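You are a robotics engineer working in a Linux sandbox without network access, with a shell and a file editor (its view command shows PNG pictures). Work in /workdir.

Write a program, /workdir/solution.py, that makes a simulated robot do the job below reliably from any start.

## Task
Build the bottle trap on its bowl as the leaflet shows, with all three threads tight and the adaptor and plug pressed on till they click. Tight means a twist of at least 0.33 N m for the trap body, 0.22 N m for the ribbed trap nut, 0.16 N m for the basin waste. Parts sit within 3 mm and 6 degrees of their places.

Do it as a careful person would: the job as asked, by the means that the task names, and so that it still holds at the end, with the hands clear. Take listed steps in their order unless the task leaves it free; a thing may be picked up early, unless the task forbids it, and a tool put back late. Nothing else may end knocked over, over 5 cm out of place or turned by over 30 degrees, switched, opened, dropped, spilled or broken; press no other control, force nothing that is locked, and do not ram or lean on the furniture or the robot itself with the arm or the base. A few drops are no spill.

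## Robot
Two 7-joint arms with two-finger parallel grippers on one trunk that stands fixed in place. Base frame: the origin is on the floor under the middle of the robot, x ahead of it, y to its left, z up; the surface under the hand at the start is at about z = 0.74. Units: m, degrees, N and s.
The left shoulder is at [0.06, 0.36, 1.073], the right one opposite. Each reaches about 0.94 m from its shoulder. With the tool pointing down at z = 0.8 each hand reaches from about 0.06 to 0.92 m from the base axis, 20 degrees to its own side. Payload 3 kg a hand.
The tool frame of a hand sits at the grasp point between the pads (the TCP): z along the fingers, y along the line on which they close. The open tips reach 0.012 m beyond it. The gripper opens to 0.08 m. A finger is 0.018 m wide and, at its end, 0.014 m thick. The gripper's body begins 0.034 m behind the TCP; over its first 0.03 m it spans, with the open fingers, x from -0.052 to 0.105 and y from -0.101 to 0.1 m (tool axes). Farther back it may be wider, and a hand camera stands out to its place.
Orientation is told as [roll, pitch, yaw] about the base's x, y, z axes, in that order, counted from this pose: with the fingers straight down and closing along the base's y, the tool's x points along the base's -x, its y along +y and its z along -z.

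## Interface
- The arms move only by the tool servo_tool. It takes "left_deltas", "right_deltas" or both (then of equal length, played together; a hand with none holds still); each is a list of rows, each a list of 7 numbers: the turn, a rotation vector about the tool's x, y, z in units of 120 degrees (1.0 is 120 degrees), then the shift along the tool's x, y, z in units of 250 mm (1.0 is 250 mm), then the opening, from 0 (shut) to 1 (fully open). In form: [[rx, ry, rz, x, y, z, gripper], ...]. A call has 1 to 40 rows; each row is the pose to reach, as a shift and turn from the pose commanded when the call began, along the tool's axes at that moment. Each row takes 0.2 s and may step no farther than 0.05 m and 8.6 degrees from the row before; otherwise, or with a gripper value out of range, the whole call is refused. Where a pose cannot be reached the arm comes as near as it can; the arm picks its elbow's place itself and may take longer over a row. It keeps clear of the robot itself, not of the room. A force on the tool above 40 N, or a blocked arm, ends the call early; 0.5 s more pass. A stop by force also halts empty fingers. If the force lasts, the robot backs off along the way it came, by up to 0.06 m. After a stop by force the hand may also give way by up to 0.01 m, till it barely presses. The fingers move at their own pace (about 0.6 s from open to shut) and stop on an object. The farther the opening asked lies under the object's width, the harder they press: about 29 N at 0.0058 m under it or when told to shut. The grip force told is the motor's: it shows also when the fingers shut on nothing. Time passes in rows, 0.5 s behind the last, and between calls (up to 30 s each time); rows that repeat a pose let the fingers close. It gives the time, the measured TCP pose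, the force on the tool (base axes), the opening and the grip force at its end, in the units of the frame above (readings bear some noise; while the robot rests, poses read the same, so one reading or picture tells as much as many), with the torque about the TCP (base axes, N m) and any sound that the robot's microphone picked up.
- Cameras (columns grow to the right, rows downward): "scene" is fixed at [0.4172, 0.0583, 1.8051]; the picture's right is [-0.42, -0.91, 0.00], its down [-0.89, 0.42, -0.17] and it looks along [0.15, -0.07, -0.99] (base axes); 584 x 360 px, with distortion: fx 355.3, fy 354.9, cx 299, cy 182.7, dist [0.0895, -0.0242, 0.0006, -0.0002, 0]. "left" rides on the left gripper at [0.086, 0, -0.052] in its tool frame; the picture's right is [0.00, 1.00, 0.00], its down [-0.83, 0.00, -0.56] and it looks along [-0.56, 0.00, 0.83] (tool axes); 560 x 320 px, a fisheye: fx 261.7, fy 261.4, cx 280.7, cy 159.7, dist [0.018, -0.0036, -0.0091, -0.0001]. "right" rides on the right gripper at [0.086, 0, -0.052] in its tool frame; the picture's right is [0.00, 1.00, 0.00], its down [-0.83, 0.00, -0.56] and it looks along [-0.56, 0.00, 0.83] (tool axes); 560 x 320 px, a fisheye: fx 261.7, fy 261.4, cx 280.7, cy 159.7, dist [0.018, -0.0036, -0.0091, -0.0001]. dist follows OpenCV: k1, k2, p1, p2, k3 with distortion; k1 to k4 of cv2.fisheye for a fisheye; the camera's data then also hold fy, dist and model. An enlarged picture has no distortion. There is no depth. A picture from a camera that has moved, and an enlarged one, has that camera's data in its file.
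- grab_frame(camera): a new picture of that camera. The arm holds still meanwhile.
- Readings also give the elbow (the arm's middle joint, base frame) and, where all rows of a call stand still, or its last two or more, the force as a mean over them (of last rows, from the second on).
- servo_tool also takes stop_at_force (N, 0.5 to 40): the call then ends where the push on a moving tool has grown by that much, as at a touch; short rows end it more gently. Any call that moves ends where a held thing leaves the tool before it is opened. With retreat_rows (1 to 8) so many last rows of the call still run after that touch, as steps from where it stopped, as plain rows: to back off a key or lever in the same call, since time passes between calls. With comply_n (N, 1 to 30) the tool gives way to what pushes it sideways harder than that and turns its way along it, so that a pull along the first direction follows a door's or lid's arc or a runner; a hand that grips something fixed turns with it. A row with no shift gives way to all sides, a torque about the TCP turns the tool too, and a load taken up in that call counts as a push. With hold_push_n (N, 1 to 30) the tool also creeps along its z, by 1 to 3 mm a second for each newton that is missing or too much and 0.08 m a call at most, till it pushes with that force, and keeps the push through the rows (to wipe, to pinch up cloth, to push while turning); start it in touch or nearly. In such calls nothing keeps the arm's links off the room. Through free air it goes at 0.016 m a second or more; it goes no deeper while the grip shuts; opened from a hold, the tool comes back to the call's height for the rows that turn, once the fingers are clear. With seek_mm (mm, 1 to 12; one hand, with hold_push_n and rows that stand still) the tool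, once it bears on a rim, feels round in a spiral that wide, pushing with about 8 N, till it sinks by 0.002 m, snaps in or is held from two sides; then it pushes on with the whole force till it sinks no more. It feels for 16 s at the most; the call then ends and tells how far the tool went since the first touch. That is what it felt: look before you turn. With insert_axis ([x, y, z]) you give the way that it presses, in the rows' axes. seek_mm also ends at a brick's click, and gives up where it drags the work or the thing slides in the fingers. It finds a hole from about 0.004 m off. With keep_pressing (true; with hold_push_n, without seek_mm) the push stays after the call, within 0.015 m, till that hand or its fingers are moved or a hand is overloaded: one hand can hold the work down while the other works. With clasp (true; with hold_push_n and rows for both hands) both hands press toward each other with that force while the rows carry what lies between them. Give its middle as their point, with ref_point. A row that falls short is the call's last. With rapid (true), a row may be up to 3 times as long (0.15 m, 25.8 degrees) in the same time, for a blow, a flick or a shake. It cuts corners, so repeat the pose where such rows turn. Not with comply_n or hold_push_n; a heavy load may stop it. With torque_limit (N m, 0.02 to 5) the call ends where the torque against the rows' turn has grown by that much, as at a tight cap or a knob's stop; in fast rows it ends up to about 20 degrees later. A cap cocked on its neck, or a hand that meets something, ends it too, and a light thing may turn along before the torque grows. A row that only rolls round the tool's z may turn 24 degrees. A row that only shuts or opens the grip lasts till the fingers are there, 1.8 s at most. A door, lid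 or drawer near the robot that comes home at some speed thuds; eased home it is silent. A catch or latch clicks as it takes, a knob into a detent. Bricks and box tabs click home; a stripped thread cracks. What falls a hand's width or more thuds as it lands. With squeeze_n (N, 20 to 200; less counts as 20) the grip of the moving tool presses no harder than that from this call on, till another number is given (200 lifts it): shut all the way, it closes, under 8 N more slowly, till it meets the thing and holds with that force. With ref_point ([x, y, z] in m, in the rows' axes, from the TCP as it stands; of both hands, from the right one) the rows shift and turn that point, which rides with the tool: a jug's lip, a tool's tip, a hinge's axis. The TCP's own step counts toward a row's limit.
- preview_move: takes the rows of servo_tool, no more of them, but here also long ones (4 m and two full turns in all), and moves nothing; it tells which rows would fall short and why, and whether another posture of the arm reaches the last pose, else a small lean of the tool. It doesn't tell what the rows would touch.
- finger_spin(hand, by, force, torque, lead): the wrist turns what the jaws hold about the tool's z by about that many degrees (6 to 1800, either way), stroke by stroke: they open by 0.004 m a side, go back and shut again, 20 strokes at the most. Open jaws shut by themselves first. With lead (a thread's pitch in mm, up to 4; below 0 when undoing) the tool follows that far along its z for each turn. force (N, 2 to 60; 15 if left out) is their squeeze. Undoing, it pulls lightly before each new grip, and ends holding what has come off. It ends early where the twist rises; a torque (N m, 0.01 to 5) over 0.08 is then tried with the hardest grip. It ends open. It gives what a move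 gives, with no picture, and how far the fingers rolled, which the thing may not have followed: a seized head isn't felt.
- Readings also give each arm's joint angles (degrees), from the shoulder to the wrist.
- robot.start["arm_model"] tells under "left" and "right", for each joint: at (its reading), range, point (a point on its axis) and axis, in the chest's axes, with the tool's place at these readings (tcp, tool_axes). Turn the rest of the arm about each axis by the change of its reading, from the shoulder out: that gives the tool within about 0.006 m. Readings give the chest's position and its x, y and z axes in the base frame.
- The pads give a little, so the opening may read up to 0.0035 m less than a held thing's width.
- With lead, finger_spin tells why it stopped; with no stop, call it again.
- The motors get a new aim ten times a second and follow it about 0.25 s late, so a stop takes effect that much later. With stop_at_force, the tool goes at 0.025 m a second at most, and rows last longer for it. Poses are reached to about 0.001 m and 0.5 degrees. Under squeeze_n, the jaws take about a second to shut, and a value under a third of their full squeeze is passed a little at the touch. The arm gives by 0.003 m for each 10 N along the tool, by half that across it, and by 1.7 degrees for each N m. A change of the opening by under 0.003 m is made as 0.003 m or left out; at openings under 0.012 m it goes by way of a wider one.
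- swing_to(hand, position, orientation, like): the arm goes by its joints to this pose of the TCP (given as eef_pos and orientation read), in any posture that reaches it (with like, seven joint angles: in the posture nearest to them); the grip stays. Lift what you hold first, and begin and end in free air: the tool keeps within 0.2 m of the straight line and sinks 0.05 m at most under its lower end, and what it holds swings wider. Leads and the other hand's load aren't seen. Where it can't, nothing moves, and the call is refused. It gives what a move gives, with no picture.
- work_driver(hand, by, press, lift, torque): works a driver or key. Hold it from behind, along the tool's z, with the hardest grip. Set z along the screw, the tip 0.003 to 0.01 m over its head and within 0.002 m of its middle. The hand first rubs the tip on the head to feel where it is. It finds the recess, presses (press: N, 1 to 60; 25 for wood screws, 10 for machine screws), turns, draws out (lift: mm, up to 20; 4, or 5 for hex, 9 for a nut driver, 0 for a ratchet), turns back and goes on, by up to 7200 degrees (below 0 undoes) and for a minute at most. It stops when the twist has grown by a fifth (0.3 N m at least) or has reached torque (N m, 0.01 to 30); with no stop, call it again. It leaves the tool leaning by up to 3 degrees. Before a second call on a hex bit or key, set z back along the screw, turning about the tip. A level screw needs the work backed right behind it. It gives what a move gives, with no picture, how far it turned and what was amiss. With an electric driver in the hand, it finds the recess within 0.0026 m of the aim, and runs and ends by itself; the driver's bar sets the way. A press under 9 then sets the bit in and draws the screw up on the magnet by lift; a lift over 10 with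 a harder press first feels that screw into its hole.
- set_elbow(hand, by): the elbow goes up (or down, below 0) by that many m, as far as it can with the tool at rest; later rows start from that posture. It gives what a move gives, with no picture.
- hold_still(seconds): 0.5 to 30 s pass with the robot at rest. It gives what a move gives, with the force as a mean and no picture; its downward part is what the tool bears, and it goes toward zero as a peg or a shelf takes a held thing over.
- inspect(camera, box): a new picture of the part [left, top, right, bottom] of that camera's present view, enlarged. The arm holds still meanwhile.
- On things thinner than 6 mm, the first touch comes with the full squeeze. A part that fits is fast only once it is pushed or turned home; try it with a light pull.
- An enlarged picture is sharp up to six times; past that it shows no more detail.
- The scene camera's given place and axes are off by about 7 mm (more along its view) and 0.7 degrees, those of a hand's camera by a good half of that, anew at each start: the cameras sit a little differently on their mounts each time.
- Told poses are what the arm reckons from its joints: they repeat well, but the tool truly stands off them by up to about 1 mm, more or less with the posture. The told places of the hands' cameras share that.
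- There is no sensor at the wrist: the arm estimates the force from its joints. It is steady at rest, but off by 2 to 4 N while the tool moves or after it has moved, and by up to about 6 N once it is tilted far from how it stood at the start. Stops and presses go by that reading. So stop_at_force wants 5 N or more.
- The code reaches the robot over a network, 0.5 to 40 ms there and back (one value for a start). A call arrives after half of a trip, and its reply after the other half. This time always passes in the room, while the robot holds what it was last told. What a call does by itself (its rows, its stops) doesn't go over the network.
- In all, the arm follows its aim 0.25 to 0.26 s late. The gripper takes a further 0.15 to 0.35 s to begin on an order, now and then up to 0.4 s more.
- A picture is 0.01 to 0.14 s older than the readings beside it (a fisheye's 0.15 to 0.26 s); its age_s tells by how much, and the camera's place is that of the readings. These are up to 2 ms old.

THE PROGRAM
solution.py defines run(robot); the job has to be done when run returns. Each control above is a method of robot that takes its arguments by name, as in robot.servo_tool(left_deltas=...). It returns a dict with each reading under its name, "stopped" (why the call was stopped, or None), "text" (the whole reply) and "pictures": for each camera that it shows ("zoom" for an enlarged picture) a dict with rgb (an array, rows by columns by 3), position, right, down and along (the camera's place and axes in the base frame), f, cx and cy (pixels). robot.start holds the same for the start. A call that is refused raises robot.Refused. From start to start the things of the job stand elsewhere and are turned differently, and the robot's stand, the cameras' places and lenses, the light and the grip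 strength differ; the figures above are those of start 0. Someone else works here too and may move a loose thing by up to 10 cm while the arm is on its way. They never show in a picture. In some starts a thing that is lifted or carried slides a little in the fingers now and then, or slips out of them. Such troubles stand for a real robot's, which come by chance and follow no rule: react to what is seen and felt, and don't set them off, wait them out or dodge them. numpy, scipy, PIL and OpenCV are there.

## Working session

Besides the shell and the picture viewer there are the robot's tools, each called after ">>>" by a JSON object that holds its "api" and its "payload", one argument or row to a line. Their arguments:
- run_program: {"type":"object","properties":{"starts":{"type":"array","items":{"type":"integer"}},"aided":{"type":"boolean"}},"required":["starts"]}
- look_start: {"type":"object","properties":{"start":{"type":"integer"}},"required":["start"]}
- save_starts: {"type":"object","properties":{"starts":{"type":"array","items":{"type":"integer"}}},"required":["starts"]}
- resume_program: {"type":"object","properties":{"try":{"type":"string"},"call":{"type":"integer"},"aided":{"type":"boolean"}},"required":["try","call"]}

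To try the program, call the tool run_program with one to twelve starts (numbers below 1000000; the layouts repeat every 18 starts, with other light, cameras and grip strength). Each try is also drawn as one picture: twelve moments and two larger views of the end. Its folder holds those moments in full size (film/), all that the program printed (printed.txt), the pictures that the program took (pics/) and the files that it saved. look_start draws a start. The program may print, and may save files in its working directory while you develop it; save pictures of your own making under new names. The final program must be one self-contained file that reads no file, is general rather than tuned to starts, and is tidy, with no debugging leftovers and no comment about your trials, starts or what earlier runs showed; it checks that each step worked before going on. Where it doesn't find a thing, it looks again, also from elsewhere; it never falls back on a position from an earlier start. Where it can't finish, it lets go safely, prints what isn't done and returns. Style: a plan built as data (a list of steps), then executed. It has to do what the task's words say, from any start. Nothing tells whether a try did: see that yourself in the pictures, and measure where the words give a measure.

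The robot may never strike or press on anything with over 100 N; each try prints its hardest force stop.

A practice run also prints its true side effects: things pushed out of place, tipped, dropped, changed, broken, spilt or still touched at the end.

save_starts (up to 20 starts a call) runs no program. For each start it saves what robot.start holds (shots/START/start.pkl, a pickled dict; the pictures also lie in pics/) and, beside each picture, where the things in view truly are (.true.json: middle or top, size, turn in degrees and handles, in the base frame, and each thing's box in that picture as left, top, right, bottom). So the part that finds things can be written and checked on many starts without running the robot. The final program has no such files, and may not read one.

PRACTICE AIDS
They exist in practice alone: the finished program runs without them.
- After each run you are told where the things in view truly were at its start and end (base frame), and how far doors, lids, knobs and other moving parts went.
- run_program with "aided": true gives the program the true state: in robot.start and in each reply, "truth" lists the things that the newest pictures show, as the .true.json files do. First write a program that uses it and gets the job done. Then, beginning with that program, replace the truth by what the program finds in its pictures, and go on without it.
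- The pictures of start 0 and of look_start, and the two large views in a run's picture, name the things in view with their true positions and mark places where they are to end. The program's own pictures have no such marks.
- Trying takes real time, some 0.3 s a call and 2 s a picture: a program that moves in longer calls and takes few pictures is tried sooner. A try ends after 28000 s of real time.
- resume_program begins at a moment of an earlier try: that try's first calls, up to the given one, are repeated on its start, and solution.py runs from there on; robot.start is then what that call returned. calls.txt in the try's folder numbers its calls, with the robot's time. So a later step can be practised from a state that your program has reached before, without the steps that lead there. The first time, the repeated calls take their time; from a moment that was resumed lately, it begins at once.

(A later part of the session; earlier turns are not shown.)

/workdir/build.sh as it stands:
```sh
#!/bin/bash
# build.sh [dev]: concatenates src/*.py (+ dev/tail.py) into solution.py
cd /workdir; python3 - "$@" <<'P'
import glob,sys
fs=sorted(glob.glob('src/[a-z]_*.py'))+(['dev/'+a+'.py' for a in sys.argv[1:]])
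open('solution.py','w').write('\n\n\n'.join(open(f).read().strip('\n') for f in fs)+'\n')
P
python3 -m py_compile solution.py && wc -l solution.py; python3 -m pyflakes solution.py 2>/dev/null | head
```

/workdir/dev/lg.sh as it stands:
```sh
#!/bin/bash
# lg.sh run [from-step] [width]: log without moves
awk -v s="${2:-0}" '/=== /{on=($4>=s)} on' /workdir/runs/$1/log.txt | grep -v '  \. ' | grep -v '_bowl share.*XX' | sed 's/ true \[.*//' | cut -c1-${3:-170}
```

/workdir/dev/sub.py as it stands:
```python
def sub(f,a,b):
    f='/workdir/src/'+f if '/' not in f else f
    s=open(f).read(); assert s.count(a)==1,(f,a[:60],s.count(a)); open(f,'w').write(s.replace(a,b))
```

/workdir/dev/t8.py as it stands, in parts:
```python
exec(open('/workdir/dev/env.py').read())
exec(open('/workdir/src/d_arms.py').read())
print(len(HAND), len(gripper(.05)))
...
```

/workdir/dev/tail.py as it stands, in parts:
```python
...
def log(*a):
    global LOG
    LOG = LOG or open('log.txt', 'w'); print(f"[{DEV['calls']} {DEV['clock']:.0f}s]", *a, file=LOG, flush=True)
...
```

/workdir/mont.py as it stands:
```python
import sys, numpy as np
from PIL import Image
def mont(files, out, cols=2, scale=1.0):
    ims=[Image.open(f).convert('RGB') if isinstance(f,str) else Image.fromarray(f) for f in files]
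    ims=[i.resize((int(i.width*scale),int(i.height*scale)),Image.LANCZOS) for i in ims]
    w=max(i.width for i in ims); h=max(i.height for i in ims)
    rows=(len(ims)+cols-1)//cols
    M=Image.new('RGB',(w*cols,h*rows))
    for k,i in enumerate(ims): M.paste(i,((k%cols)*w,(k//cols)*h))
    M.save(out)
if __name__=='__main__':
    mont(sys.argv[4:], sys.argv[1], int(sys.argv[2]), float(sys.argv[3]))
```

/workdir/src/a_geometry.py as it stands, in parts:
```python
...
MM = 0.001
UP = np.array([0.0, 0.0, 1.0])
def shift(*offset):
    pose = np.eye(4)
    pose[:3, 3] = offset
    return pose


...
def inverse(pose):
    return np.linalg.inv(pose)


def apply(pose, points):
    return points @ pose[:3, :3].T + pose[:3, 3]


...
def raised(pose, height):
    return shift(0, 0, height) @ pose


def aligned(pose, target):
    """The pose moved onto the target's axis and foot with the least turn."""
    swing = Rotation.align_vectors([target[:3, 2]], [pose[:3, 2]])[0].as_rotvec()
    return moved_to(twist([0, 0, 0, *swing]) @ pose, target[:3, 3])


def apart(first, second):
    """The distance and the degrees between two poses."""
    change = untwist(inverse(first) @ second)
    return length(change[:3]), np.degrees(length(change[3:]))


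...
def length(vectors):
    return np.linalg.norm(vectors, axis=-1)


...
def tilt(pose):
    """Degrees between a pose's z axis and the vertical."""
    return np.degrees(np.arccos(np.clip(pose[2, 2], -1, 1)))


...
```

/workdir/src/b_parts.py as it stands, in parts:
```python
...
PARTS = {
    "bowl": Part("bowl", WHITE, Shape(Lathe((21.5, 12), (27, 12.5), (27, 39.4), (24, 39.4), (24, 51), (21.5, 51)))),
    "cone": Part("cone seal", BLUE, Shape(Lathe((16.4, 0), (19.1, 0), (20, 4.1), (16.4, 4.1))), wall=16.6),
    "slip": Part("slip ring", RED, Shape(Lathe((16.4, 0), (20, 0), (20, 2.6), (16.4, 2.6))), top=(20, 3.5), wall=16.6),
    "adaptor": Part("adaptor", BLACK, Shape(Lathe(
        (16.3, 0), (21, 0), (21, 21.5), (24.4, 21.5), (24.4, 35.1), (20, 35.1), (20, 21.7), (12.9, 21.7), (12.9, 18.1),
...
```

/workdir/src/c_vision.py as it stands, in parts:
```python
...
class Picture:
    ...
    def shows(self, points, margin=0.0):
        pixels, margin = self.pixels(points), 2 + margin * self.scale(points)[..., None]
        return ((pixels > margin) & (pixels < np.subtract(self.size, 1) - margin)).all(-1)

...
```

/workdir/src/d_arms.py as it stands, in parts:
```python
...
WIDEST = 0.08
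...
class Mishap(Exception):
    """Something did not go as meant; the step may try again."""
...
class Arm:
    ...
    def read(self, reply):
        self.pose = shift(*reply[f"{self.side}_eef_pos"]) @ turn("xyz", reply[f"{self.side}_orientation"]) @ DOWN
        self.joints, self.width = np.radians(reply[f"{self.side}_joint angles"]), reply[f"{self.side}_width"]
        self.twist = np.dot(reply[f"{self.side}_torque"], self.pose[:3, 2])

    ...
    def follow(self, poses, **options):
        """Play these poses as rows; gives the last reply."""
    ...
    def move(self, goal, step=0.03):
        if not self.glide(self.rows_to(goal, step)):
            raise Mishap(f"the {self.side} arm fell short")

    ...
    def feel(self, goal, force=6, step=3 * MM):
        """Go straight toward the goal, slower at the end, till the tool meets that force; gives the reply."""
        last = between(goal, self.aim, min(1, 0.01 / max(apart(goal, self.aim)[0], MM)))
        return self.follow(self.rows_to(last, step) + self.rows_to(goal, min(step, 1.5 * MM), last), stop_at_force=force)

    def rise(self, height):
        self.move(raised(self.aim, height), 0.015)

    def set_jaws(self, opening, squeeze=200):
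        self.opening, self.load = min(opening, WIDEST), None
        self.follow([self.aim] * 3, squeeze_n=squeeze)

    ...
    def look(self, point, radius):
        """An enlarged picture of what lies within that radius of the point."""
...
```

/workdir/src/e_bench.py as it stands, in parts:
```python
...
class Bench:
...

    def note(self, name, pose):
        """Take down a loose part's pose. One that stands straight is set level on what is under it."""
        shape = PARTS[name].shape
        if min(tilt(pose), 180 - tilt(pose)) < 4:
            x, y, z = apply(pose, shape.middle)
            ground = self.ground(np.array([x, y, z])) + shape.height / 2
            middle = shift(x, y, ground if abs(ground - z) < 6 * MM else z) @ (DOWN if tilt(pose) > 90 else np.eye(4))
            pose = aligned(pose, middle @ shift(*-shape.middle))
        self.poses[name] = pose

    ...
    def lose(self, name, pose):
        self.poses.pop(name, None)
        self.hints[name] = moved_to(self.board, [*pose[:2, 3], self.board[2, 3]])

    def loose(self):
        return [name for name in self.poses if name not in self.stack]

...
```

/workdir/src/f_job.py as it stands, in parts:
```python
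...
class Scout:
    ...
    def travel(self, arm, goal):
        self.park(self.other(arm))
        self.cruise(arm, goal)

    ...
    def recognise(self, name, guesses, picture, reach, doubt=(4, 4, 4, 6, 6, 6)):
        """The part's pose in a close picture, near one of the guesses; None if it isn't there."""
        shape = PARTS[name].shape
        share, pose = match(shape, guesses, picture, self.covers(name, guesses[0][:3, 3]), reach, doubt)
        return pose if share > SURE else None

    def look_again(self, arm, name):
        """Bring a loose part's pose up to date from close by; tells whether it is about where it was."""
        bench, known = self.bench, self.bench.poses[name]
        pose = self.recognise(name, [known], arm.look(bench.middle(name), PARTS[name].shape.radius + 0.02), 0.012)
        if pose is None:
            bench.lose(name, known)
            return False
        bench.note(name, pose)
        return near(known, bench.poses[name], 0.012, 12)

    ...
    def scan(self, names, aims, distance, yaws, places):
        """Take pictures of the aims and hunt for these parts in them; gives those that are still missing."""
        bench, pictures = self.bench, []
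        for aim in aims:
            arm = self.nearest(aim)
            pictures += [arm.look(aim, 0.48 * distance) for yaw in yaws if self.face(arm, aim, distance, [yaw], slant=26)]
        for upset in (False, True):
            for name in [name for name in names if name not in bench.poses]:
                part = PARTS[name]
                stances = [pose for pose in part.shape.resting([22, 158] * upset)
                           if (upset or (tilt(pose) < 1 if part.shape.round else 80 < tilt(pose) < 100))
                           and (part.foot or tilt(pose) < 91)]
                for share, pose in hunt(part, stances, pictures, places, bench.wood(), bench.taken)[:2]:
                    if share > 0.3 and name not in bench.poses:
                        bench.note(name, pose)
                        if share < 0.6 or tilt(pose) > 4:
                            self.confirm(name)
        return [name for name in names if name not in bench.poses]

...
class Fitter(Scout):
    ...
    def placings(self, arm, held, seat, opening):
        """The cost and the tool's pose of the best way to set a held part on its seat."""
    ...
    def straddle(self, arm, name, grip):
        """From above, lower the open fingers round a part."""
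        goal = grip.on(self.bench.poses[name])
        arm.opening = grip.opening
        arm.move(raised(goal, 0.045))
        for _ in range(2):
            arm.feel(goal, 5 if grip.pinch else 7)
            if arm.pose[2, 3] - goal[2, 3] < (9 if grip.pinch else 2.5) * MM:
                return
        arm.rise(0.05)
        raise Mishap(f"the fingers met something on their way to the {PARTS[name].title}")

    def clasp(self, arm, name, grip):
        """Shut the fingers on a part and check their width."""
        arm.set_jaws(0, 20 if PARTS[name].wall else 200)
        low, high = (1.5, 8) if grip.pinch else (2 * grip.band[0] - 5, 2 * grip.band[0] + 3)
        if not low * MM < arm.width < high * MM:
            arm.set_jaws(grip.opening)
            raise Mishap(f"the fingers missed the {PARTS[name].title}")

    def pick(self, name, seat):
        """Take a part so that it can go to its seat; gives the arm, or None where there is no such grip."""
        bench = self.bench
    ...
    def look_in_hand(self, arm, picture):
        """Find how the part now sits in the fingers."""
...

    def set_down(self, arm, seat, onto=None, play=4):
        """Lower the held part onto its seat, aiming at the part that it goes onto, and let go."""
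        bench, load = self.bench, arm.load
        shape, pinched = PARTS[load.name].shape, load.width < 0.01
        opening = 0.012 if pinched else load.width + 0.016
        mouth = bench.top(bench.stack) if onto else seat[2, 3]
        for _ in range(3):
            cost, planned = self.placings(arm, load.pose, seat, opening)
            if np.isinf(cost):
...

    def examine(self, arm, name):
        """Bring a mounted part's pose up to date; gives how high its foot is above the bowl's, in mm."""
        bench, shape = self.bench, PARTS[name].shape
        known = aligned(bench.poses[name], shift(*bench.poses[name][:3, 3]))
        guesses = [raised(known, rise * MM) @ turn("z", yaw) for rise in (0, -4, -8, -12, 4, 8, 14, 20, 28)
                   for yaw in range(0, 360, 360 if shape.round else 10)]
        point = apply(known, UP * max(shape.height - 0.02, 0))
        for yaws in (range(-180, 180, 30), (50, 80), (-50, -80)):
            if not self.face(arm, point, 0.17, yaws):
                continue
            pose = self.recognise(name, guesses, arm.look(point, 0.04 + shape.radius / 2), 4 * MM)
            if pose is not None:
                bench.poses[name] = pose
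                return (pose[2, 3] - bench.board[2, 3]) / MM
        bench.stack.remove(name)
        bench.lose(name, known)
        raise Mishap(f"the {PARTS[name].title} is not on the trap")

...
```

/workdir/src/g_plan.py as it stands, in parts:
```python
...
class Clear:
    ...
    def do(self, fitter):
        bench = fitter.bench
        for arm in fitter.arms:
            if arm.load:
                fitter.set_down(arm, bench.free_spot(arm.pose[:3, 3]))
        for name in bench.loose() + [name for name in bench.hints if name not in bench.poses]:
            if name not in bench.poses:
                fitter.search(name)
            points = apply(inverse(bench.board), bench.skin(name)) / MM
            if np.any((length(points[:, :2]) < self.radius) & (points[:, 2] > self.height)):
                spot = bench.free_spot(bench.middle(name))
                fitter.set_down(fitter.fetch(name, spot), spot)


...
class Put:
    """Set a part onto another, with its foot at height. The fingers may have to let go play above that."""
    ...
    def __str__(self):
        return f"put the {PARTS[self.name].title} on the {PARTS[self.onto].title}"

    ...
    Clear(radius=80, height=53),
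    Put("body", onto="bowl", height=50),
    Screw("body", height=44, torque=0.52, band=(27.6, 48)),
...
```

```bash
cd /workdir; dev/lg.sh 028_start0 0 | grep -v 'ov0[012][0-9]_bowl' | head -20;  awk '/=== 1/{on=1} on' runs/028_start0/log.txt | sed 's/ true \[.*ft/ ft/; s/stopped in row//' | cut -c1-150 | head -64
```

```text
[0 0s] === 0 find the board and the parts (try 0) real 0s cpu 0s
[17 30s] calibrated right [-2.3  2.7  1.9  0.1 -0.2 -0.1] err [-0.2 -0.4 -0.5] tilt 0/0
[30 59s] calibrated left [-1.   1.7 10.7  0.5 -0.1  0.2] err [ 0.2 -0.5 -0.5] tilt 0/0
[43 84s] hunt cone x1 0.87 0s err [ 0.  -0.8 -0.9] tilt 0/0
[43 84s] hunt slip x1 0.57 0s err [ 2.6 -2.1 -2.3] tilt 3/0
[46 93s] ov025_slip share 0.99 moved [-2.4  1.2  1.6] err [ 0.2 -0.8  0.9] tilt 0/0
[46 93s] hunt adaptor x1 0.65 0s err [-0.7 -1.5 -0.9] tilt 1/0
[46 93s] hunt seal x1 0.67 0s err [-0.2 -0.6 -0.8] tilt 1/0
[46 93s] hunt pipe x1 0.75 0s err [ 0.4 -2.2  0.1] tilt 0/0
[46 93s] hunt body x48 0.48 11s err [-0.2 -1.3 -1.6] tilt 92/92
[49 114s] ov026_body share 0.74 moved [ 0.2  0.7 -0. ] err [-0.4 -0.6 -1.1] tilt 92/92
[49 114s] hunt dip x1 0.69 0s err [-0.5 -1.6  0.4] tilt 1/0
[49 114s] hunt waste x1 0.67 0s err [ 0.2 -1.7  1.6] tilt 0/0
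[49 114s] hunt nut x1 0.61 0s err [-0.8 -2.5 -0.1] tilt 1/0
[49 114s] hunt plug x1 0.42 0s err [ 1.1 -0.3 -3.4] tilt 1/0
[52 124s] ov027_plug share 0.96 moved [-1.   0.1  0.9] err [ 0.1 -0.2  0.6] tilt 0/0
[52 124s] === 1 put the bowl seal on the bowl (try 0) real 177s cpu 22s
[52 124s] choose seal ('left', 0, 24.5, [-0.5, 0.87, 0.0])
[55 130s] ov028_seal share 0.93 moved [0.2 0.1 1. ] err [-0.  -0.5  0.3] tilt 0/0
[63 141s] ov029_seal share 0.92 moved [ 0.9  0.3 -2.9] err [-0.3 -0.2  0.4] tilt 9/9
[52 124s] === 1 put the bowl seal on the bowl (try 0) real 177s cpu 22s
[52 124s] choose seal ('left', 0, 24.5, [-0.5, 0.87, 0.0])
[53 128s]   . l servo7 [560.5 270.4 839.9] [ 0.1  0.  30.2] w80.0 F[ 0.4 -0.8  0.8] Tz-0.09 q7 39 
[54 130s]   . l servo3 [560.6 270.3 839.9] [ 0.   0.  29.9] w66.0 F[ 0.1 -1.4  0.2] Tz-0.03 q7 38 
[55 130s] ov028_seal share 0.93 moved [0.2 0.1 1. ] err [-0.  -0.5  0.3] tilt 0/0 ft [0.761, 0.765]
[56 131s]   . l servo3 [573.  249.  814.5] [ 0.1  0.  29.9] w66.0 F[-0.7  0.3 -0.2] Tz-0.08 q7 39 
[57 135s]   . l servo19 [573.1 249.  770.1] [ 0.   0.  29.9] w66.0 F[-0.5 -0.1 -0.3] Tz-0.15 q7 39 
[58 137s]   . l servo3 [573.1 248.9 770.1] [ 0.   0.  29.9] w55.2 F[-0.3 -0.2 -0.4] Tz-0.11 q7 39 
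[59 138s]   . l servo2 [575.3 246.2 772.3] [ 6.1  0.  30. ] w53.8 F[-0.2  1.2  0.2] Tz0.11 q7 45  2 (left hand): the held thing left the tool; the com
[60 139s]   . l servo3 [575.2 245.9 772.4] [ 6.1  0.  29.9] w66.0 F[-0.1  0.4  0.1] Tz0.11 q7 45 
[61 140s]   . l servo3 [575.  245.9 797. ] [ 6.1  0.  29.9] w66.0 F[-0.4  0.5 -0.4] Tz0.03 q7 45 
[62 141s]   . l servo3 [562.7 267.2 847.7] [ 0.   0.  29.9] w66.0 F[ 0.  -0.7 -0.4] Tz0.04 q7 38 
[63 141s] ov029_seal share 0.92 moved [ 0.9  0.3 -2.9] err [-0.3 -0.2  0.4] tilt 9/9 ft [0.755, 0.771]
[64 144s]   . l servo3 [562.8 267.1 847.6] [ 0.1  0.  29.9] w14.0 F[-0.1 -0.7 -0.4] Tz0.05 q7 38 
[65 144s]   . l servo2 [563.9 267.4 819.8] [ 0.1  0.  29.9] w14.0 F[-0.6  0.5 -0.1] Tz0.07 q7 37 
[66 149s]   . l servo19 [564.1 267.  776.5] [ 0.   0.  29.8] w14.0 F[-1.3 -1.1  3.2] Tz-0.08 q7 36 
[67 151s]   . l servo3 [564.4 267.8 776.5] [-0.3 -0.1 29.9] w4.4 F[-2.  -0.3  6.3] Tz-0.00 q7 35 
[68 152s]   . l servo4 [563.9 267.6 804.8] [ 0.1  0.1 29.8] w4.4 F[ 0.3 -0.7 -0.8] Tz0.06 q7 36 
[69 156s]   . l servo14 [671.   20.7 857.4] [ 0.1  0.  30. ] w4.4 F[ 0.3  0.3 -0.5] Tz-0.10 q7 58 
[70 156s] ov030_seal share 0.80 moved [-0.6 -1.  -3.9] err [-0.2 -0.7  0.7] tilt 12/12 ft [0.835, 0.855]
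[70 156s] ov031_bowl share 0.76 moved [-0.2  0.4  0.8] err [-0.1 -0.1  0.3] tilt 0/0 ft [0.752, 0.804]
[71 158s]   . l servo7 [664.2  19.3 856. ] [-11.7  -1.4  44.8] w4.4 F[ 0.7 -0.1 -1.2] Tz0.05 q7 69 
[72 158s] ov032_seal share 0.81 moved [-0.2  0.2 -0.2] err [-0.4 -0.3  0.5] tilt 0/0 ft [0.847, 0.851]
[72 158s] ov033_bowl share 0.84 moved [ 0.1 -0.3 -0.1] err [ 0.  -0.4  0.2] tilt 0/0 ft [0.752, 0.804]
[73 160s]   . l servo4 [664.2  19.4 823.3] [-11.7  -1.4  44.8] w4.4 F[-0.7 -0.3 -0.8] Tz0.05 q7 68 
[74 161s]   . l servo13 [664.4  19.3 816. ] [-11.7  -1.4  44.8] w4.4 F[ 0.1 -0.5 -0.2] Tz-0.18 q7 68  4 (left hand): TOUCH
[75 162s]   . l servo11 [664.5  19.2 816. ] [-11.7  -1.4  44.8] w4.4 F[ 0.1  0.1 -0.1] Tz-0.10 q7 68  3 (left hand): TOUCH
[76 164s]   . l servo3 [664.6  19.2 845.6] [-11.7  -1.4  44.8] w4.4 F[-0.4  0.1 -1.2] Tz-0.03 q7 68 
[76 164s] MISHAP the bowl seal caught on its way down
[76 164s] === 1 put the bowl seal on the bowl (try 1) real 249s cpu 25s
[77 165s]   . l servo4 [664.6  19.6 856.4] [-11.7  -1.4  44.8] w4.4 F[ 0.  -1.   0.1] Tz0.03 q7 68 
[78 165s] ov034_seal share 0.85 moved [ 0.1 -0.2  0.5] err [ 0.  -1.2  0.4] tilt 1/1 ft [0.847, 0.852]
[78 165s] ov035_bowl share 0.84 moved [ 0.2 -0.1 -0.6] err [ 0.2 -0.6 -0.3] tilt 0/0 ft [0.752, 0.804]
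[79 167s]   . l servo4 [664.3  18.9 823.5] [-11.   -1.7  44.8] w4.4 F[-0.7  0.2 -0.1] Tz0.07 q7 69 
[80 168s]   . l servo13 [664.8  19.  816.3] [-11.   -1.7  44.8] w4.4 F[ 0.8 -1.7  0.5] Tz-0.06 q7 68  5 (left hand): TOUCH
[81 170s]   . l servo3 [664.8  18.9 816.2] [-11.   -1.7  44.8] w12.2 F[ 0.5 -1.9  0. ] Tz-0.06 q7 68 
[82 171s]   . l servo3 [664.6  19.  845.7] [-11.   -1.7  44.8] w12.2 F[-0.1 -0.5 -1. ] Tz0.23 q7 69 
[83 175s]   . l servo16 [675.4   4.1 880.1] [  0.2  -0.1 -30.3] w12.2 F[-0.4  0.2  0.3] Tz0.16 q7 4 
[84 175s] ov036_seal share 0.86 moved [0.  0.1 1.1] err [ 0.2 -0.5  0.4] tilt 0/0 ft [0.792, 0.796]
[84 175s] done: err [ 0.2 -0.5  0.4] tilt 0/0 ft [0.792, 0.796]
[84 175s] === 2 put the dip tube on the bowl (try 0) real 269s cpu 26s
[84 175s] choose dip ('left', 0, 0, [0.5, 0.87, 0.0])
[85 178s]   . l servo7 [591.5 -43.1 870.8] [  0.2  -0.1 -30.2] w12.2 F[0.5 0.  0. ] Tz0.06 q7 12 
[86 180s]   . l servo3 [591.5 -43.1 870.8] [  0.2  -0.1 -30.2] w48.3 F[ 0.4  0.  -0.1] Tz0.06 q7 12 
[87 180s] ov037_dip share 0.91 moved [0.4 1.  0.4] err [ 0.2 -0.7  0.1] tilt 1/0 ft [0.752, 0.8]
[88 181s]   . l servo3 [591.5 -43.1 870.9] [  0.2  -0.1 -30.2] w48.3 F[ 0.4  0.1 -0.1] Tz0.06 q7 12 
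[89 182s]   . l servo2 [592.5 -42.3 846.4] [  0.2  -0.1 -30.2] w48.3 F[ 0.8  0.4 -0.6] Tz0.07 q7 12 
[90 186s]   . l servo19 [592.4 -43.1 800.8] [  0.2  -0.1 -30.2] w48.3 F[ 0.1 -0.4  0.5] Tz-0.34 q7 13 
[91 188s]   . l servo3 [592.4 -43.2 800.9] [  0.2  -0.1 -30.2] w30.6 F[ 0.  -0.1  0.5] Tz-0.34 q7 13 
[92 189s]   . l servo4 [592.5 -42.6 831.6] [  0.2  -0.1 -30.2] w30.6 F[ 0.2  0.2 -1.3] Tz0.12 q7 13 
[93 191s]   . l servo8 [683.2  -0.7 896.6] [  0.2  -0.3 -30. ] w30.6 F[-0.5 -0.1 -0.2] Tz0.01 q7 4 
[94 191s] ov038_dip share 0.70 moved [-0.1  0.1  0.5] err [ 0.2 -0.5  0.9] tilt 1/1 ft [0.847, 0.896]
[94 191s] ov039_bowl share 0.70 moved [-0.3 -0.1  0.8] err [-0.1 -0.7  0.5] tilt 0/0 ft [0.752, 0.804]
[95 193s]   . l servo4 [682.4  -0.5 863.5] [ -0.2  -1.1 -29.9] w30.6 F[ 0.2 -1.8  0.3] Tz-0.05 q7 4 
[96 198s]   . l servo20 [683.3  -0.7 820.9] [ -0.2  -1.1 -29.9] w30.6 F[ 0.1 -0.2  0.6] Tz-0.08 q7 4  20 (left hand): TOUCH
[97 199s]   . l servo3 [683.3  -0.7 820.9] [ -0.2  -1.1 -29.9] w46.7 F[ 0.1 -0.4  0.1] Tz-0.07 q7 4 
[98 201s]   . l servo4 [682.8  -0.7 850.6] [ -0.2  -1.1 -29.9] w46.7 F[-1.   0.7 -1. ] Tz0.18 q7 4 
[99 202s]   . l servo5 [675.4   3.4 888.4] [  0.1  -0.1 -30. ] w46.7 F[ 0.4  0.7 -0.9] Tz0.18 q7 4 
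[100 202s] ov040_dip share 0.89 moved [ 0.3 -0.2  0.3] err [ 0.2 -0.9  0. ] tilt 0/0 ft [0.772, 0.82]
[100 202s] done: err [ 0.2 -0.9  0. ] tilt 0/0 ft [0.772, 0.82]
[100 202s] === 3 make room round the bowl (try 0) real 319s cpu 28s
[100 202s] === 4 put the trap body on the bowl (try 0) real 319s cpu 28s
[100 202s] choose body ('right', -45, 0, [0.87, -0.5, 0.0])
[101 209s]   . l servo27 [ 360.2  559.8 1149.7] [ 0.1 -0.1 29.8] w46.7 F[-0.6 -0.3 -0.6] Tz0.07 q7 7 
```

```bash
cd /workdir; cat > dev/lm.sh <<'E'
#!/bin/bash
# lm.sh run from-call to-call [width]: log with moves
awk -v a=$2 -v b=$3 '{n=substr($1,2)+0} n>=a && n<=b' /workdir/runs/$1/log.txt | sed 's/ true \[.*ft/ ft/; s/stopped in row//; s/ Tz[-0-9.]* q7 [-0-9]*//; s/([a-z]* hand)://; s/  */ /g; s/servo/s/' | cut -c1-${4:-140}
E
chmod +x dev/lm.sh; dev/lm.sh 028_start0 102 120; dev/lg.sh 028_start4 0 | grep -v 'ov0[012][0-9]_bowl'
```

```text
[102 214s] . r s23 [ 609.3 -379.1 851.9] [ 0. 46.9 -116.1] w80.0 F[ 1.3 2.5 -3.5] 
[103 216s] . r s3 [ 609.3 -379.1 852. ] [ 0. 46.9 -116.1] w55.9 F[ 1.5 2.4 -3.6] 
[104 216s] ov041_body share 0.73 moved [0.3 0.5 0.5] err [-0. -0. -0.8] tilt 92/92 ft [0.742, 0.813]
[105 218s] . r s3 [ 609.3 -379.1 852. ] [ 0. 46.9 -116.1] w55.9 F[ 1.4 2.6 -3.2] 
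[106 218s] . r s2 [ 609.4 -379.6 826.1] [ 0.6 46.9 -115.5] w55.9 F[ 0.7 -0.7 -2.3] 
[107 223s] . r s19 [ 609.8 -379.6 781.4] [ 0.6 46.9 -115.6] w55.9 F[-0.9 0.7 -1.9] 
[108 225s] . r s3 [ 609.7 -379.5 781.2] [ 0.6 46.9 -115.6] w39.3 F[-0.8 1.2 -1.8] 
[109 226s] . r s4 [ 609. -379.8 811.2] [ 0.6 46.9 -115.6] w39.1 F[ 1.2 -0.9 -2.4] 
[110 235s] . r s40 [ 661.4 -114.5 931.5] [ 41.7 -27.9 37.1] w39.1 F[ 2. -2.8 -0.2] 
[111 239s] . r s18 [682.9 -3.1 936.3] [ 0. -44.7 115.1] w39.1 F[ 1.3 -2.3 1.6] 
[112 239s] ov042_body share 0.71 moved [-0.7 -0.5 -2.5] err [-0.9 -0.5 -0.9] tilt 0/0 ft [0.861, 0.938]
[112 239s] ov043_bowl share 0.17 moved [-2.7 3.1 1.6] err [-2.8 2.4 2.1] tilt 0/0 ft [0.752, 0.804]
[113 241s] . r s3 [684.2 -2. 907.2] [ 0. -44.7 115. ] w39.1 F[ 1.8 -1.6 -0.6] 
[114 244s] . r s15 [684.3 -2.2 876.8] [ 0.2 -44.7 114.9] w39.3 F[-0.3 -1.1 -1. ] 15 TOUCH
[115 246s] . r s3 [684.3 -2.2 876.7] [ 0.2 -44.7 114.9] w55.2 F[ 0.6 -1.5 -0.9] 
[116 247s] . r s4 [684.3 -2.4 906.6] [ 0.2 -44.7 114.9] w55.2 F[ 0.8 -1.5 -1.1] 
[117 251s] . r s15 [687.4 -8.8 946.1] [ 0.1 -0.4 119.9] w55.2 F[ 1. 0.2 -1.3] 
[118 251s] ov044_body share 0.81 moved [ 0.3 0.1 -1.1] err [-0.2 -0.5 -1.2] tilt 0/0 ft [0.802, 0.878]
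[118 251s] done: err [-0.2 -0.5 -1.2] tilt 0/0 ft [0.802, 0.878]
[118 251s] END real 401s cpu 32s
[0 0s] === 0 find the board and the parts (try 0) real 0s cpu 0s
[17 38s] calibrated right [-0.2 -3.1 -0.3 -0.2  0.4 -0. ] err [ 0.7  0.  -0.5] tilt 0/0
[31 73s] calibrated left [ 5.4 -0.2  3.7  0.1  0.2 -0.6] err [ 0.4 -0.  -0.5] tilt 0/0
[44 98s] hunt cone x1 0.84 0s err [-0.6 -0.3  2.4] tilt 3/0
[44 98s] hunt slip x1 0.52 0s err [ 1.6  0.6 -0.9] tilt 6/0
[47 106s] ov025_slip share 0.98 moved [-1.8 -0.4  0.1] err [-0.3  0.3 -0.7] tilt 1/0
[47 106s] hunt adaptor x1 0.63 0s err [ 0.4 -0.1  0.9] tilt 1/0
[47 106s] hunt seal x1 0.63 0s err [ 0.5 -0.2 -0.6] tilt 6/0
[49 110s] ov026_seal share 0.95 moved [-0.2  0.1 -0.8] err [ 0.2 -0.1 -1.4] tilt 1/0
[49 110s] hunt pipe x1 0.50 0s err [0.1 0.6 0.5] tilt 0/0
[51 113s] ov027_pipe share 0.82 moved [ 0.3 -0.2 -0.6] err [ 0.4  0.5 -1.1] tilt 0/0
[51 113s] hunt body x48 0.43 11s err [ 0.4  0.8 -0.6] tilt 90/92
[54 133s] ov028_body share 0.68 moved [ 0.  -0.6  1. ] err [ 0.4  0.3 -0.1] tilt 91/92
[54 133s] hunt dip x1 0.65 0s err [-0.2  0.4  0.3] tilt 1/0
[54 133s] hunt waste x1 0.68 0s err [0.2 0.6 1. ] tilt 0/0
[54 133s] hunt nut x1 0.17 0s err [-102.5   23.3    3.9] tilt 2/21
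[54 133s] hunt plug x1 0.59 0s err [-1.2  0.9  1.2] tilt 0/0
[57 143s] ov029_plug share 0.91 moved [ 1.  -0.7  0.4] err [-0.2  0.1  0.2] tilt 0/0
[57 143s] hunt nut x74 0.57 9s err [0.6 0.7 0.1] tilt 19/21
[60 162s] ov030_nut share 0.84 moved [-0.8 -1.2  0.7] err [ 0.2 -0.6  0.7] tilt 21/21
[60 162s] === 1 put the bowl seal on the bowl (try 0) real 224s cpu 32s
[60 162s] choose seal ('right', 0, 24.5, [0.26, 0.97, 0.0])
[63 169s] ov031_seal share 0.90 moved [ 0.9 -0.8  0.7] err [ 1.1 -0.9 -0.1] tilt 1/0
[71 181s] ov032_seal share 0.93 moved [-0.4  0.1 -3.7] err [ 0.8 -0.3 -0.4] tilt 13/13
[78 196s] ov033_seal share 0.78 moved [ 0.7 -2.  -3.3] err [ 1.  -0.8 -0.4] tilt 3/3
[78 196s] ov034_bowl share 0.72 moved [0.2 0.  0.1] err [ 0.6 -0.1 -0.4] tilt 0/0
[84 203s] ov035_seal share 0.81 moved [-0.3 -0.1  1. ] err [ 0.3 -0.2  0.3] tilt 0/0
[84 203s] done: err [ 0.3 -0.2  0.3] tilt 0/0
[84 203s] === 2 put the dip tube on the bowl (try 0) real 291s cpu 36s
[84 203s] choose dip ('left', 0, 0, [-0.5, 0.87, 0.0])
[88 217s] ov036_dip share 0.89 moved [ 0.2 -0.3 -1.1] err [ 0.1  0.2 -1.3] tilt 0/0
[93 226s] MISHAP the fingers missed the dip tube
[93 226s] === 2 put the dip tube on the bowl (try 1) real 319s cpu 37s
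[93 226s] choose dip ('right', 0, 0, [0.0, 1.0, 0.0])
[97 240s] ov037_dip share 0.00 moved [0. 0. 0.] err [-26.9 -81.8  -0.2] tilt 0/0
[101 247s] hunt dip x1 0.75 0s err [ 0.4  0.2 -0.7] tilt 0/0
[101 247s] choose dip ('right', 0, 0, [-0.71, -0.71, 0.0])
[104 252s] ov038_dip share 0.88 moved [ 1.  -0.5  0.4] err [ 1.2 -0.2  0.1] tilt 0/0
[111 264s] ov039_dip share 0.79 moved [0.2 0.6 0.5] err [ 1.5  0.6 -0.2] tilt 1/0
[111 264s] ov040_bowl share 0.57 moved [ 1.4 -0.4  0.8] err [ 2.  -0.4  0.4] tilt 0/0
[117 276s] ov041_dip share 0.84 moved [-0.1  1.4  0.8] err [ 1.4 -0.1  0.6] tilt 1/0
[117 276s] done: err [ 1.4 -0.1  0.6] tilt 1/0
[117 276s] === 3 make room round the bowl (try 0) real 394s cpu 41s
[117 276s] === 4 put the trap body on the bowl (try 0) real 394s cpu 41s
[117 276s] choose body ('right', -45, 0, [0.26, 0.97, 0.0])
[121 291s] ov042_body share 0.78 moved [-0.3 -0.2 -0.2] err [ 0.   0.  -0.6] tilt 92/92
[128 307s] ov043_body share 0.75 moved [ 0.5  0.3 -2.7] err [0.9 0.7 0.3] tilt 1/1
[128 307s] ov044_bowl share 0.62 moved [-4.8  3.2 -1.6] err [-2.8  2.8 -1.2] tilt 0/0
[132 315s] MISHAP the trap body caught on its way down
[132 315s] === 4 put the trap body on the bowl (try 1) real 464s cpu 43s
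[134 317s] ov045_body share 0.74 moved [-0.2  0.1 -0.2] err [0.6 1.  0.4] tilt 0/0
[134 317s] ov046_bowl share 0.23 moved [ 2.6 -2.3  5.6] err [-0.2  0.5  4.3] tilt 0/0
[138 324s] MISHAP the trap body caught on its way down
[138 324s] END real 493s cpu 44s
```

```bash
cd /workdir; dev/lm.sh 028_start4 88 96;  dev/lm.sh 028_start4 128 138; python3 mont.py view/a.png 3 0.6 runs/028_start0/ov04[23]*.jpg runs/028_start0/ov039*.jpg runs/028_start4/ov04[046]*.jpg
```

```text
[88 217s] ov036_dip share 0.89 moved [ 0.2 -0.3 -1.1] err [ 0.1 0.2 -1.3] tilt 0/0 ft [0.752, 0.8]
[89 218s] . l s3 [385.3 -20.8 871.2] [ 0. -0.3 29.8] w48.1 F[0.4 0.2 0.8] 
[90 219s] . l s2 [385.4 -20.7 845.2] [ 0.1 -0.3 29.8] w48.1 F[ 1.3 -0.3 0.7] 
[91 223s] . l s19 [385.6 -20.7 802.4] [ 0.1 0.2 30.4] w48.1 F[-0.2 -0.2 1.3] 
[92 225s] . l s3 [385.6 -20.7 802.5] [ 0.1 0.2 30.4] w0.0 F[-0.1 -0.2 1.3] 
[93 226s] . l s3 [385.6 -20.7 802.5] [ 0.1 0.2 30.4] w48.1 F[-0.2 -0.2 1.2] 
[93 226s] MISHAP the fingers missed the dip tube
[93 226s] === 2 put the dip tube on the bowl (try 1) real 319s cpu 37s
[93 226s] choose dip ('right', 0, 0, [0.0, 1.0, 0.0])
[94 233s] . l s27 [ 358.7 561.5 1148.8] [-0.1 0.2 30.4] w48.1 F[ 0.4 -1.3 -1. ] 
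[95 239s] . r s24 [385.5 -20.6 871.1] [0. 0.1 0. ] w12.0 F[ 0.2 -0.9 1.8] 
[96 240s] . r s3 [385.4 -20.7 871. ] [0. 0.1 0. ] w48.1 F[ 0.2 -0.9 1.9] 
[128 307s] ov043_body share 0.75 moved [ 0.5 0.3 -2.7] err [0.9 0.7 0.3] tilt 1/1 ft [0.862, 0.94]
[128 307s] ov044_bowl share 0.62 moved [-4.8 3.2 -1.6] err [-2.8 2.8 -1.2] tilt 0/0 ft [0.752, 0.804]
[129 309s] . r s4 [529.5 -47.7 907.4] [ -0.3 -44.2 174.3] w39.3 F[ 2.1 -0.1 -0.6] 
[130 312s] . r s15 [531.3 -48.1 881.6] [ -0.5 -43.7 174.4] w39.3 F[-0.2 -1.7 0. ] 13 TOUCH
[131 314s] . r s6 [531.5 -47.9 881.8] [ -1. -43.9 174.7] w39.3 F[-0.4 0.5 0. ] 5 TOUCH
[132 315s] . r s4 [530.3 -48.7 911.7] [ -1.1 -44. 174.8] w39.3 F[ 0.9 -0.4 -1.2] 
[132 315s] MISHAP the trap body caught on its way down
[132 315s] === 4 put the trap body on the bowl (try 1) real 464s cpu 43s
[133 317s] . r s6 [531.2 -48.8 940.8] [ -0.7 -43.9 -170.5] w39.3 F[ 0.9 0. -0.1] 
[134 317s] ov045_body share 0.74 moved [-0.2 0.1 -0.2] err [0.6 1. 0.4] tilt 0/0 ft [0.865, 0.941]
[134 317s] ov046_bowl share 0.23 moved [ 2.6 -2.3 5.6] err [-0.2 0.5 4.3] tilt 0/0 ft [0.752, 0.804]
[135 318s] . r s4 [530.8 -48.7 907.2] [ -0.7 -43.9 -170.5] w39.3 F[ 1.4 -0.1 -0.3] 
[136 322s] . r s15 [531.8 -48. 881.5] [ -0.5 -44.3 -170.7] w39.3 F[0.9 0.4 1.2] 13 TOUCH
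[137 323s] . r s6 [532.2 -47.8 881.5] [ -0.5 -44.3 -170.7] w39.3 F[ 0.4 -0.3 0.3] 4 TOUCH
[138 324s] . r s4 [531.8 -48.1 911.6] [ -0.5 -44.3 -170.7] w39.3 F[ 0.1 -1. -1.4] 
[138 324s] MISHAP the trap body caught on its way down
[138 324s] END real 493s cpu 44s
```

View /workdir/view/a.png

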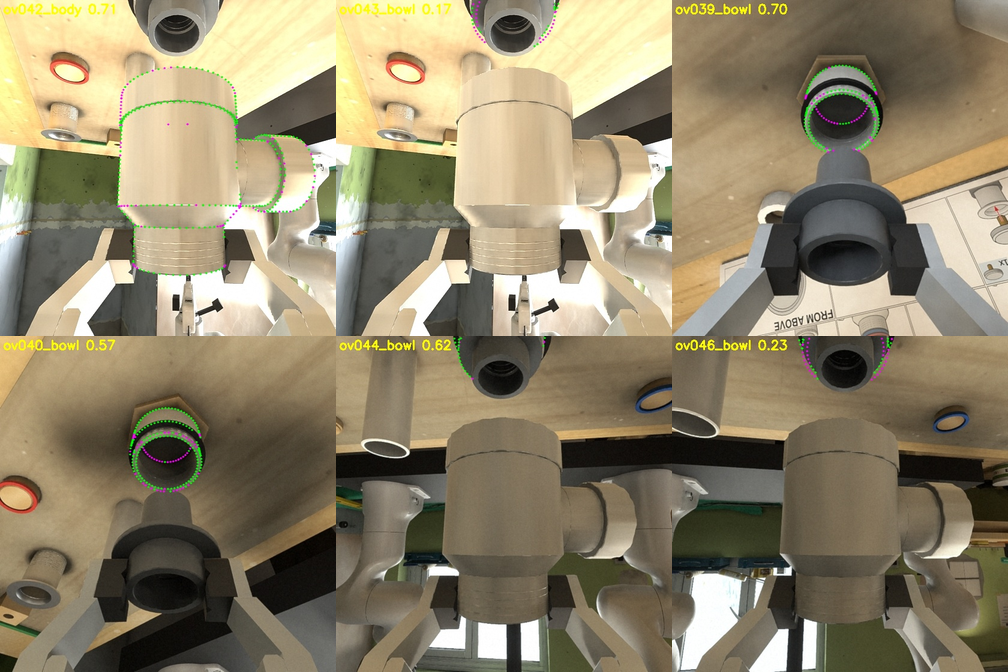

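```bash
cd /workdir; python3 - <<'E'
exec(open('/workdir/dev/sub.py').read())
s=open('src/f_job.py').read(); i=s.index('    def set_down('); j=s.index('    def examine(')
s=s[:i]+'''    def take_aim(self, arm, seat, onto):
        """Look at the held part and at the one that it goes onto; gives the seat and whether it was seen."""
        bench, held = self.bench, arm.pose @ arm.load.pose
        top = apply(held, UP * PARTS[arm.load.name].shape.height)
        mouth = apply(bench.poses[onto], UP * PARTS[onto].shape.height) if onto else held[:3, 3]
        picture = arm.look((top + mouth) / 2 - 0.005 * UP, length(top - mouth) / 2 + 0.035)
        self.look_in_hand(arm, picture)
        if not onto or not picture.shows(mouth, 0.018):
            return seat, not onto
        pose = self.recognise(onto, [bench.poses[onto]], picture, 4 * MM, (3, 3, 0.5, 0.5, 0.5, 2))
        if pose is not None:
            bench.poses[onto] = pose
        return bench.seat(onto, (seat[2, 3] - bench.board[2, 3]) / MM), pose is not None

    def set_down(self, arm, seat, onto=None, play=4):
        """Lower the held part onto its seat, aiming at the part that it goes onto, and let go."""
        bench, load = self.bench, arm.load
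        pinched, title = load.width < 0.01, PARTS[load.name].title
        opening = 0.012 if pinched else load.width + 0.016
        mouth = bench.top(bench.stack) if onto else seat[2, 3]

        def carrying(foot):
            return aligned(arm.pose @ load.pose, shift(*seat[:2, 3], foot)) @ inverse(load.pose)

        for _ in range(3):
            cost, planned = self.placings(arm, load.pose, seat, opening)
            if np.isinf(cost):
                raise Mishap(f"the {title} can't be set down as it is held")
            self.travel(arm, raised(planned, mouth + 0.04 - (planned @ load.pose)[2, 3]))
            seat, aimed = self.take_aim(arm, seat, onto)
            if apart(carrying(mouth), planned)[1] < 8:
                break
        arm.move(carrying(mouth + 0.01), 0.015)
        if not aimed:
            seat, _ = self.take_aim(arm, seat, onto)
            arm.move(carrying(mouth + 0.008))
        goal, highest = carrying(seat[2, 3] - 3 * MM), mouth + 8 * MM if pinched else seat[2, 3] + play * MM
        for _ in range(2):
            arm.feel(goal, 5 if pinched else 6)
            if (arm.pose @ load.pose)[2, 3] < highest:
                break
        else:
            arm.rise(0.03)
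            raise Mishap(f"the {title} caught on its way down")
        bench.poses[load.name] = aligned(arm.pose @ load.pose, seat)
        arm.set_jaws(opening)
        arm.rise(max(0.03, mouth + 0.03 - arm.aim[2, 3]))

'''+s[j:]
open('src/f_job.py','w').write(s)
sub('f_job.py','''            arm.set_jaws(grip.opening)
            self.straddle(arm, name, grip)
            self.clasp(arm, name, grip)
            pose = bench.poses.pop(name)
''','''            pose = bench.poses[name]
            try:
                self.straddle(arm, name, grip)
                self.clasp(arm, name, grip)
            finally:
                bench.lose(name, pose)
''')
sub('f_job.py','''        arm.opening = grip.opening
        arm.move(raised(goal, 0.045))''','''        arm.set_jaws(grip.opening)
        arm.move(raised(goal, 0.045))''')
sub('f_job.py','if share < 0.6 or tilt(pose) > 4:','if share < 0.55 or tilt(pose) > 8:')
sub('d_arms.py','''        self.opening, self.load = min(opening, WIDEST), None
        self.follow([self.aim] * 3, squeeze_n=squeeze)''','''        if abs(opening - self.opening) > MM:
            self.opening, self.load = min(opening, WIDEST), None
            self.follow([self.aim] * (2 if opening else 3), squeeze_n=squeeze)''')
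sub('e_bench.py','''        if min(tilt(pose), 180 - tilt(pose)) < 4:''','''        if min(tilt(pose), 180 - tilt(pose)) < straight:''')
sub('e_bench.py','''    def note(self, name, pose):
        """Take down a loose part's pose. One that stands straight is set level on what is under it."""''','''    def note(self, name, pose, straight=4):
        """Take down a loose part's pose. One within so many degrees of straight is set level on what is under it."""''')
sub('f_job.py','''                        bench.note(name, pose)
                        if''','''                        bench.note(name, pose, 8)
                        if''')
sub('g_plan.py','Put("body", onto="bowl"','Put("body", onto="dip"')
sub('g_plan.py','title} on the {PARTS','title} onto the {PARTS')
sub('g_plan.py','''        for name in bench.loose() + [name for name in bench.hints if name not in bench.poses]:''','''        for name in [name for name in PARTS if name not in bench.stack]:''')
E
echo '{"mishaps":4,"keep":1}' > dev/cfg.json; ./build.sh tail
```

```text
1608 solution.py
```

>>> {"api": "run_program", "payload": {
  "starts": [3,8],
  "aided": true
}}

```text
start 3: the program ran to its end; ended at 671 s after 254 calls; force stops 0; side effects: bt slip is still touched; picture: runs/029_start3/film.png
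truly, at the start (base frame, m): bowl seal middle [0.423, 0.25, 0.763], turned -90.0 degrees; dip tube middle [0.742, 0.227, 0.764], turned 178.0 degrees; inlet pipe middle [0.473, -0.024, 0.796], turned 98.0 degrees; cone seal middle [0.423, -0.15, 0.763], turned -90.0 degrees; slip ring middle [0.593, 0.15, 0.763], turned -90.0 degrees; trap body middle [0.365, -0.301, 0.777], turned -22.0 degrees; ribbed trap nut middle [0.439, 0.072, 0.762], turned 99.0 degrees; waste adaptor middle [0.618, -0.257, 0.77], turned 87.0 degrees; basin waste middle [0.595, 0.363, 0.776], turned 53.0 degrees; click plug middle [0.424, 0.377, 0.769], turned -117.0 degrees; bottle trap leaflet middle [0.792, -0.026, 0.873], turned -88.0 degrees; trap bowl middle [0.533, 0.0, 0.778], turned -90.0 degrees; bottle trap board middle [0.498, 0.0, 0.759], turned -90.0 degrees
truly, at the end (base frame, m): bowl seal middle [0.534, 0.0, 0.794], turned -96.0 degrees; dip tube middle [0.534, 0.0, 0.796], turned -131.0 degrees; inlet pipe middle [0.533, 0.0, 0.864], turned 99.0 degrees; cone seal middle [0.534, 0.001, 0.905], turned -124.0 degrees; slip ring middle [0.537, -0.012, 0.944], turned 174.0 degrees; trap body middle [0.526, 0.012, 0.834], turned 121.0 degrees; ribbed trap nut middle [0.439, 0.072, 0.762], turned 99.0 degrees; waste adaptor middle [0.618, -0.257, 0.77], turned 87.0 degrees; basin waste middle [0.595, 0.363, 0.776], turned 53.0 degrees; click plug middle [0.424, 0.377, 0.769], turned -117.0 degrees; trap bowl middle [0.533, 0.0, 0.778], turned -92.0 degrees; bottle trap board middle [0.498, 0.0, 0.759], turned -90.0 degrees; bottle trap leaflet middle [0.792, -0.026, 0.873], turned -88.0 degrees; mosaic border board middle [0.457, 0.0, 0.55], turned -90.0 degrees
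While trying to put the cone seal onto the inlet pipe: the cone seal slipped out of the fingers.
While trying to put the slip ring onto the inlet pipe: the slip ring caught on its way down.
While trying to put the slip ring onto the inlet pipe: the slip ring caught on its way down.
MISHAP put the slip ring onto the inlet pipe the slip ring caught on its way down
stopped early

start 8: the program ran to its end; ended at 680 s after 270 calls; force stops 0; side effects: none; picture: runs/029_start8/film.png
truly, at the start (base frame, m): bowl seal middle [0.623, 0.1, 0.763], turned -90.0 degrees; dip tube middle [0.584, -0.015, 0.776], turned 165.0 degrees; inlet pipe middle [0.667, 0.003, 0.796], turned 98.0 degrees; cone seal middle [0.623, -0.3, 0.763], turned -90.0 degrees; slip ring middle [0.793, 0.0, 0.763], turned -90.0 degrees; trap body middle [0.691, -0.474, 0.778], turned -52.0 degrees; ribbed trap nut middle [0.66, -0.19, 0.762], turned 145.0 degrees; waste adaptor middle [0.57, -0.478, 0.77], turned 73.0 degrees; basin waste middle [0.574, 0.183, 0.776], turned 80.0 degrees; click plug middle [0.788, 0.157, 0.769], turned 17.0 degrees; trap bowl middle [0.733, -0.15, 0.778], turned -90.0 degrees; bottle trap board middle [0.698, -0.15, 0.759], turned -90.0 degrees
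truly, at the end (base frame, m): bowl seal middle [0.733, -0.15, 0.794], turned -88.0 degrees; dip tube middle [0.733, -0.15, 0.796], turned 165.0 degrees; inlet pipe middle [0.734, -0.15, 0.864], turned 92.0 degrees; cone seal middle [0.733, -0.15, 0.874], turned -94.0 degrees; slip ring middle [0.758, -0.243, 0.754], turned 43.0 degrees; trap body middle [0.719, -0.15, 0.834], turned -179.0 degrees; ribbed trap nut middle [0.733, -0.15, 0.873], turned -22.0 degrees; waste adaptor middle [0.734, -0.15, 0.908], turned 73.0 degrees; basin waste middle [0.574, 0.183, 0.776], turned 80.0 degrees; click plug middle [0.788, 0.157, 0.769], turned 17.0 degrees; trap bowl middle [0.733, -0.15, 0.778], turned -91.0 degrees; bottle trap board middle [0.698, -0.15, 0.759], turned -90.0 degrees; bottle trap leaflet middle [0.995, -0.169, 0.873], turned -87.0 degrees; setting grid middle [0.657, -0.15, 0.559], turned -90.0 degrees; mosaic border board middle [0.657, -0.15, 0.55], turned -90.0 degrees
While trying to put the slip ring onto the inlet pipe: the slip ring caught on its way down.
While trying to put the trap nut onto the inlet pipe: the trap nut caught on its way down.
While trying to put the trap nut onto the inlet pipe: the trap nut caught on its way down.
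MISHAP press the adaptor on till it clicks the right arm fell short
stopped early
```

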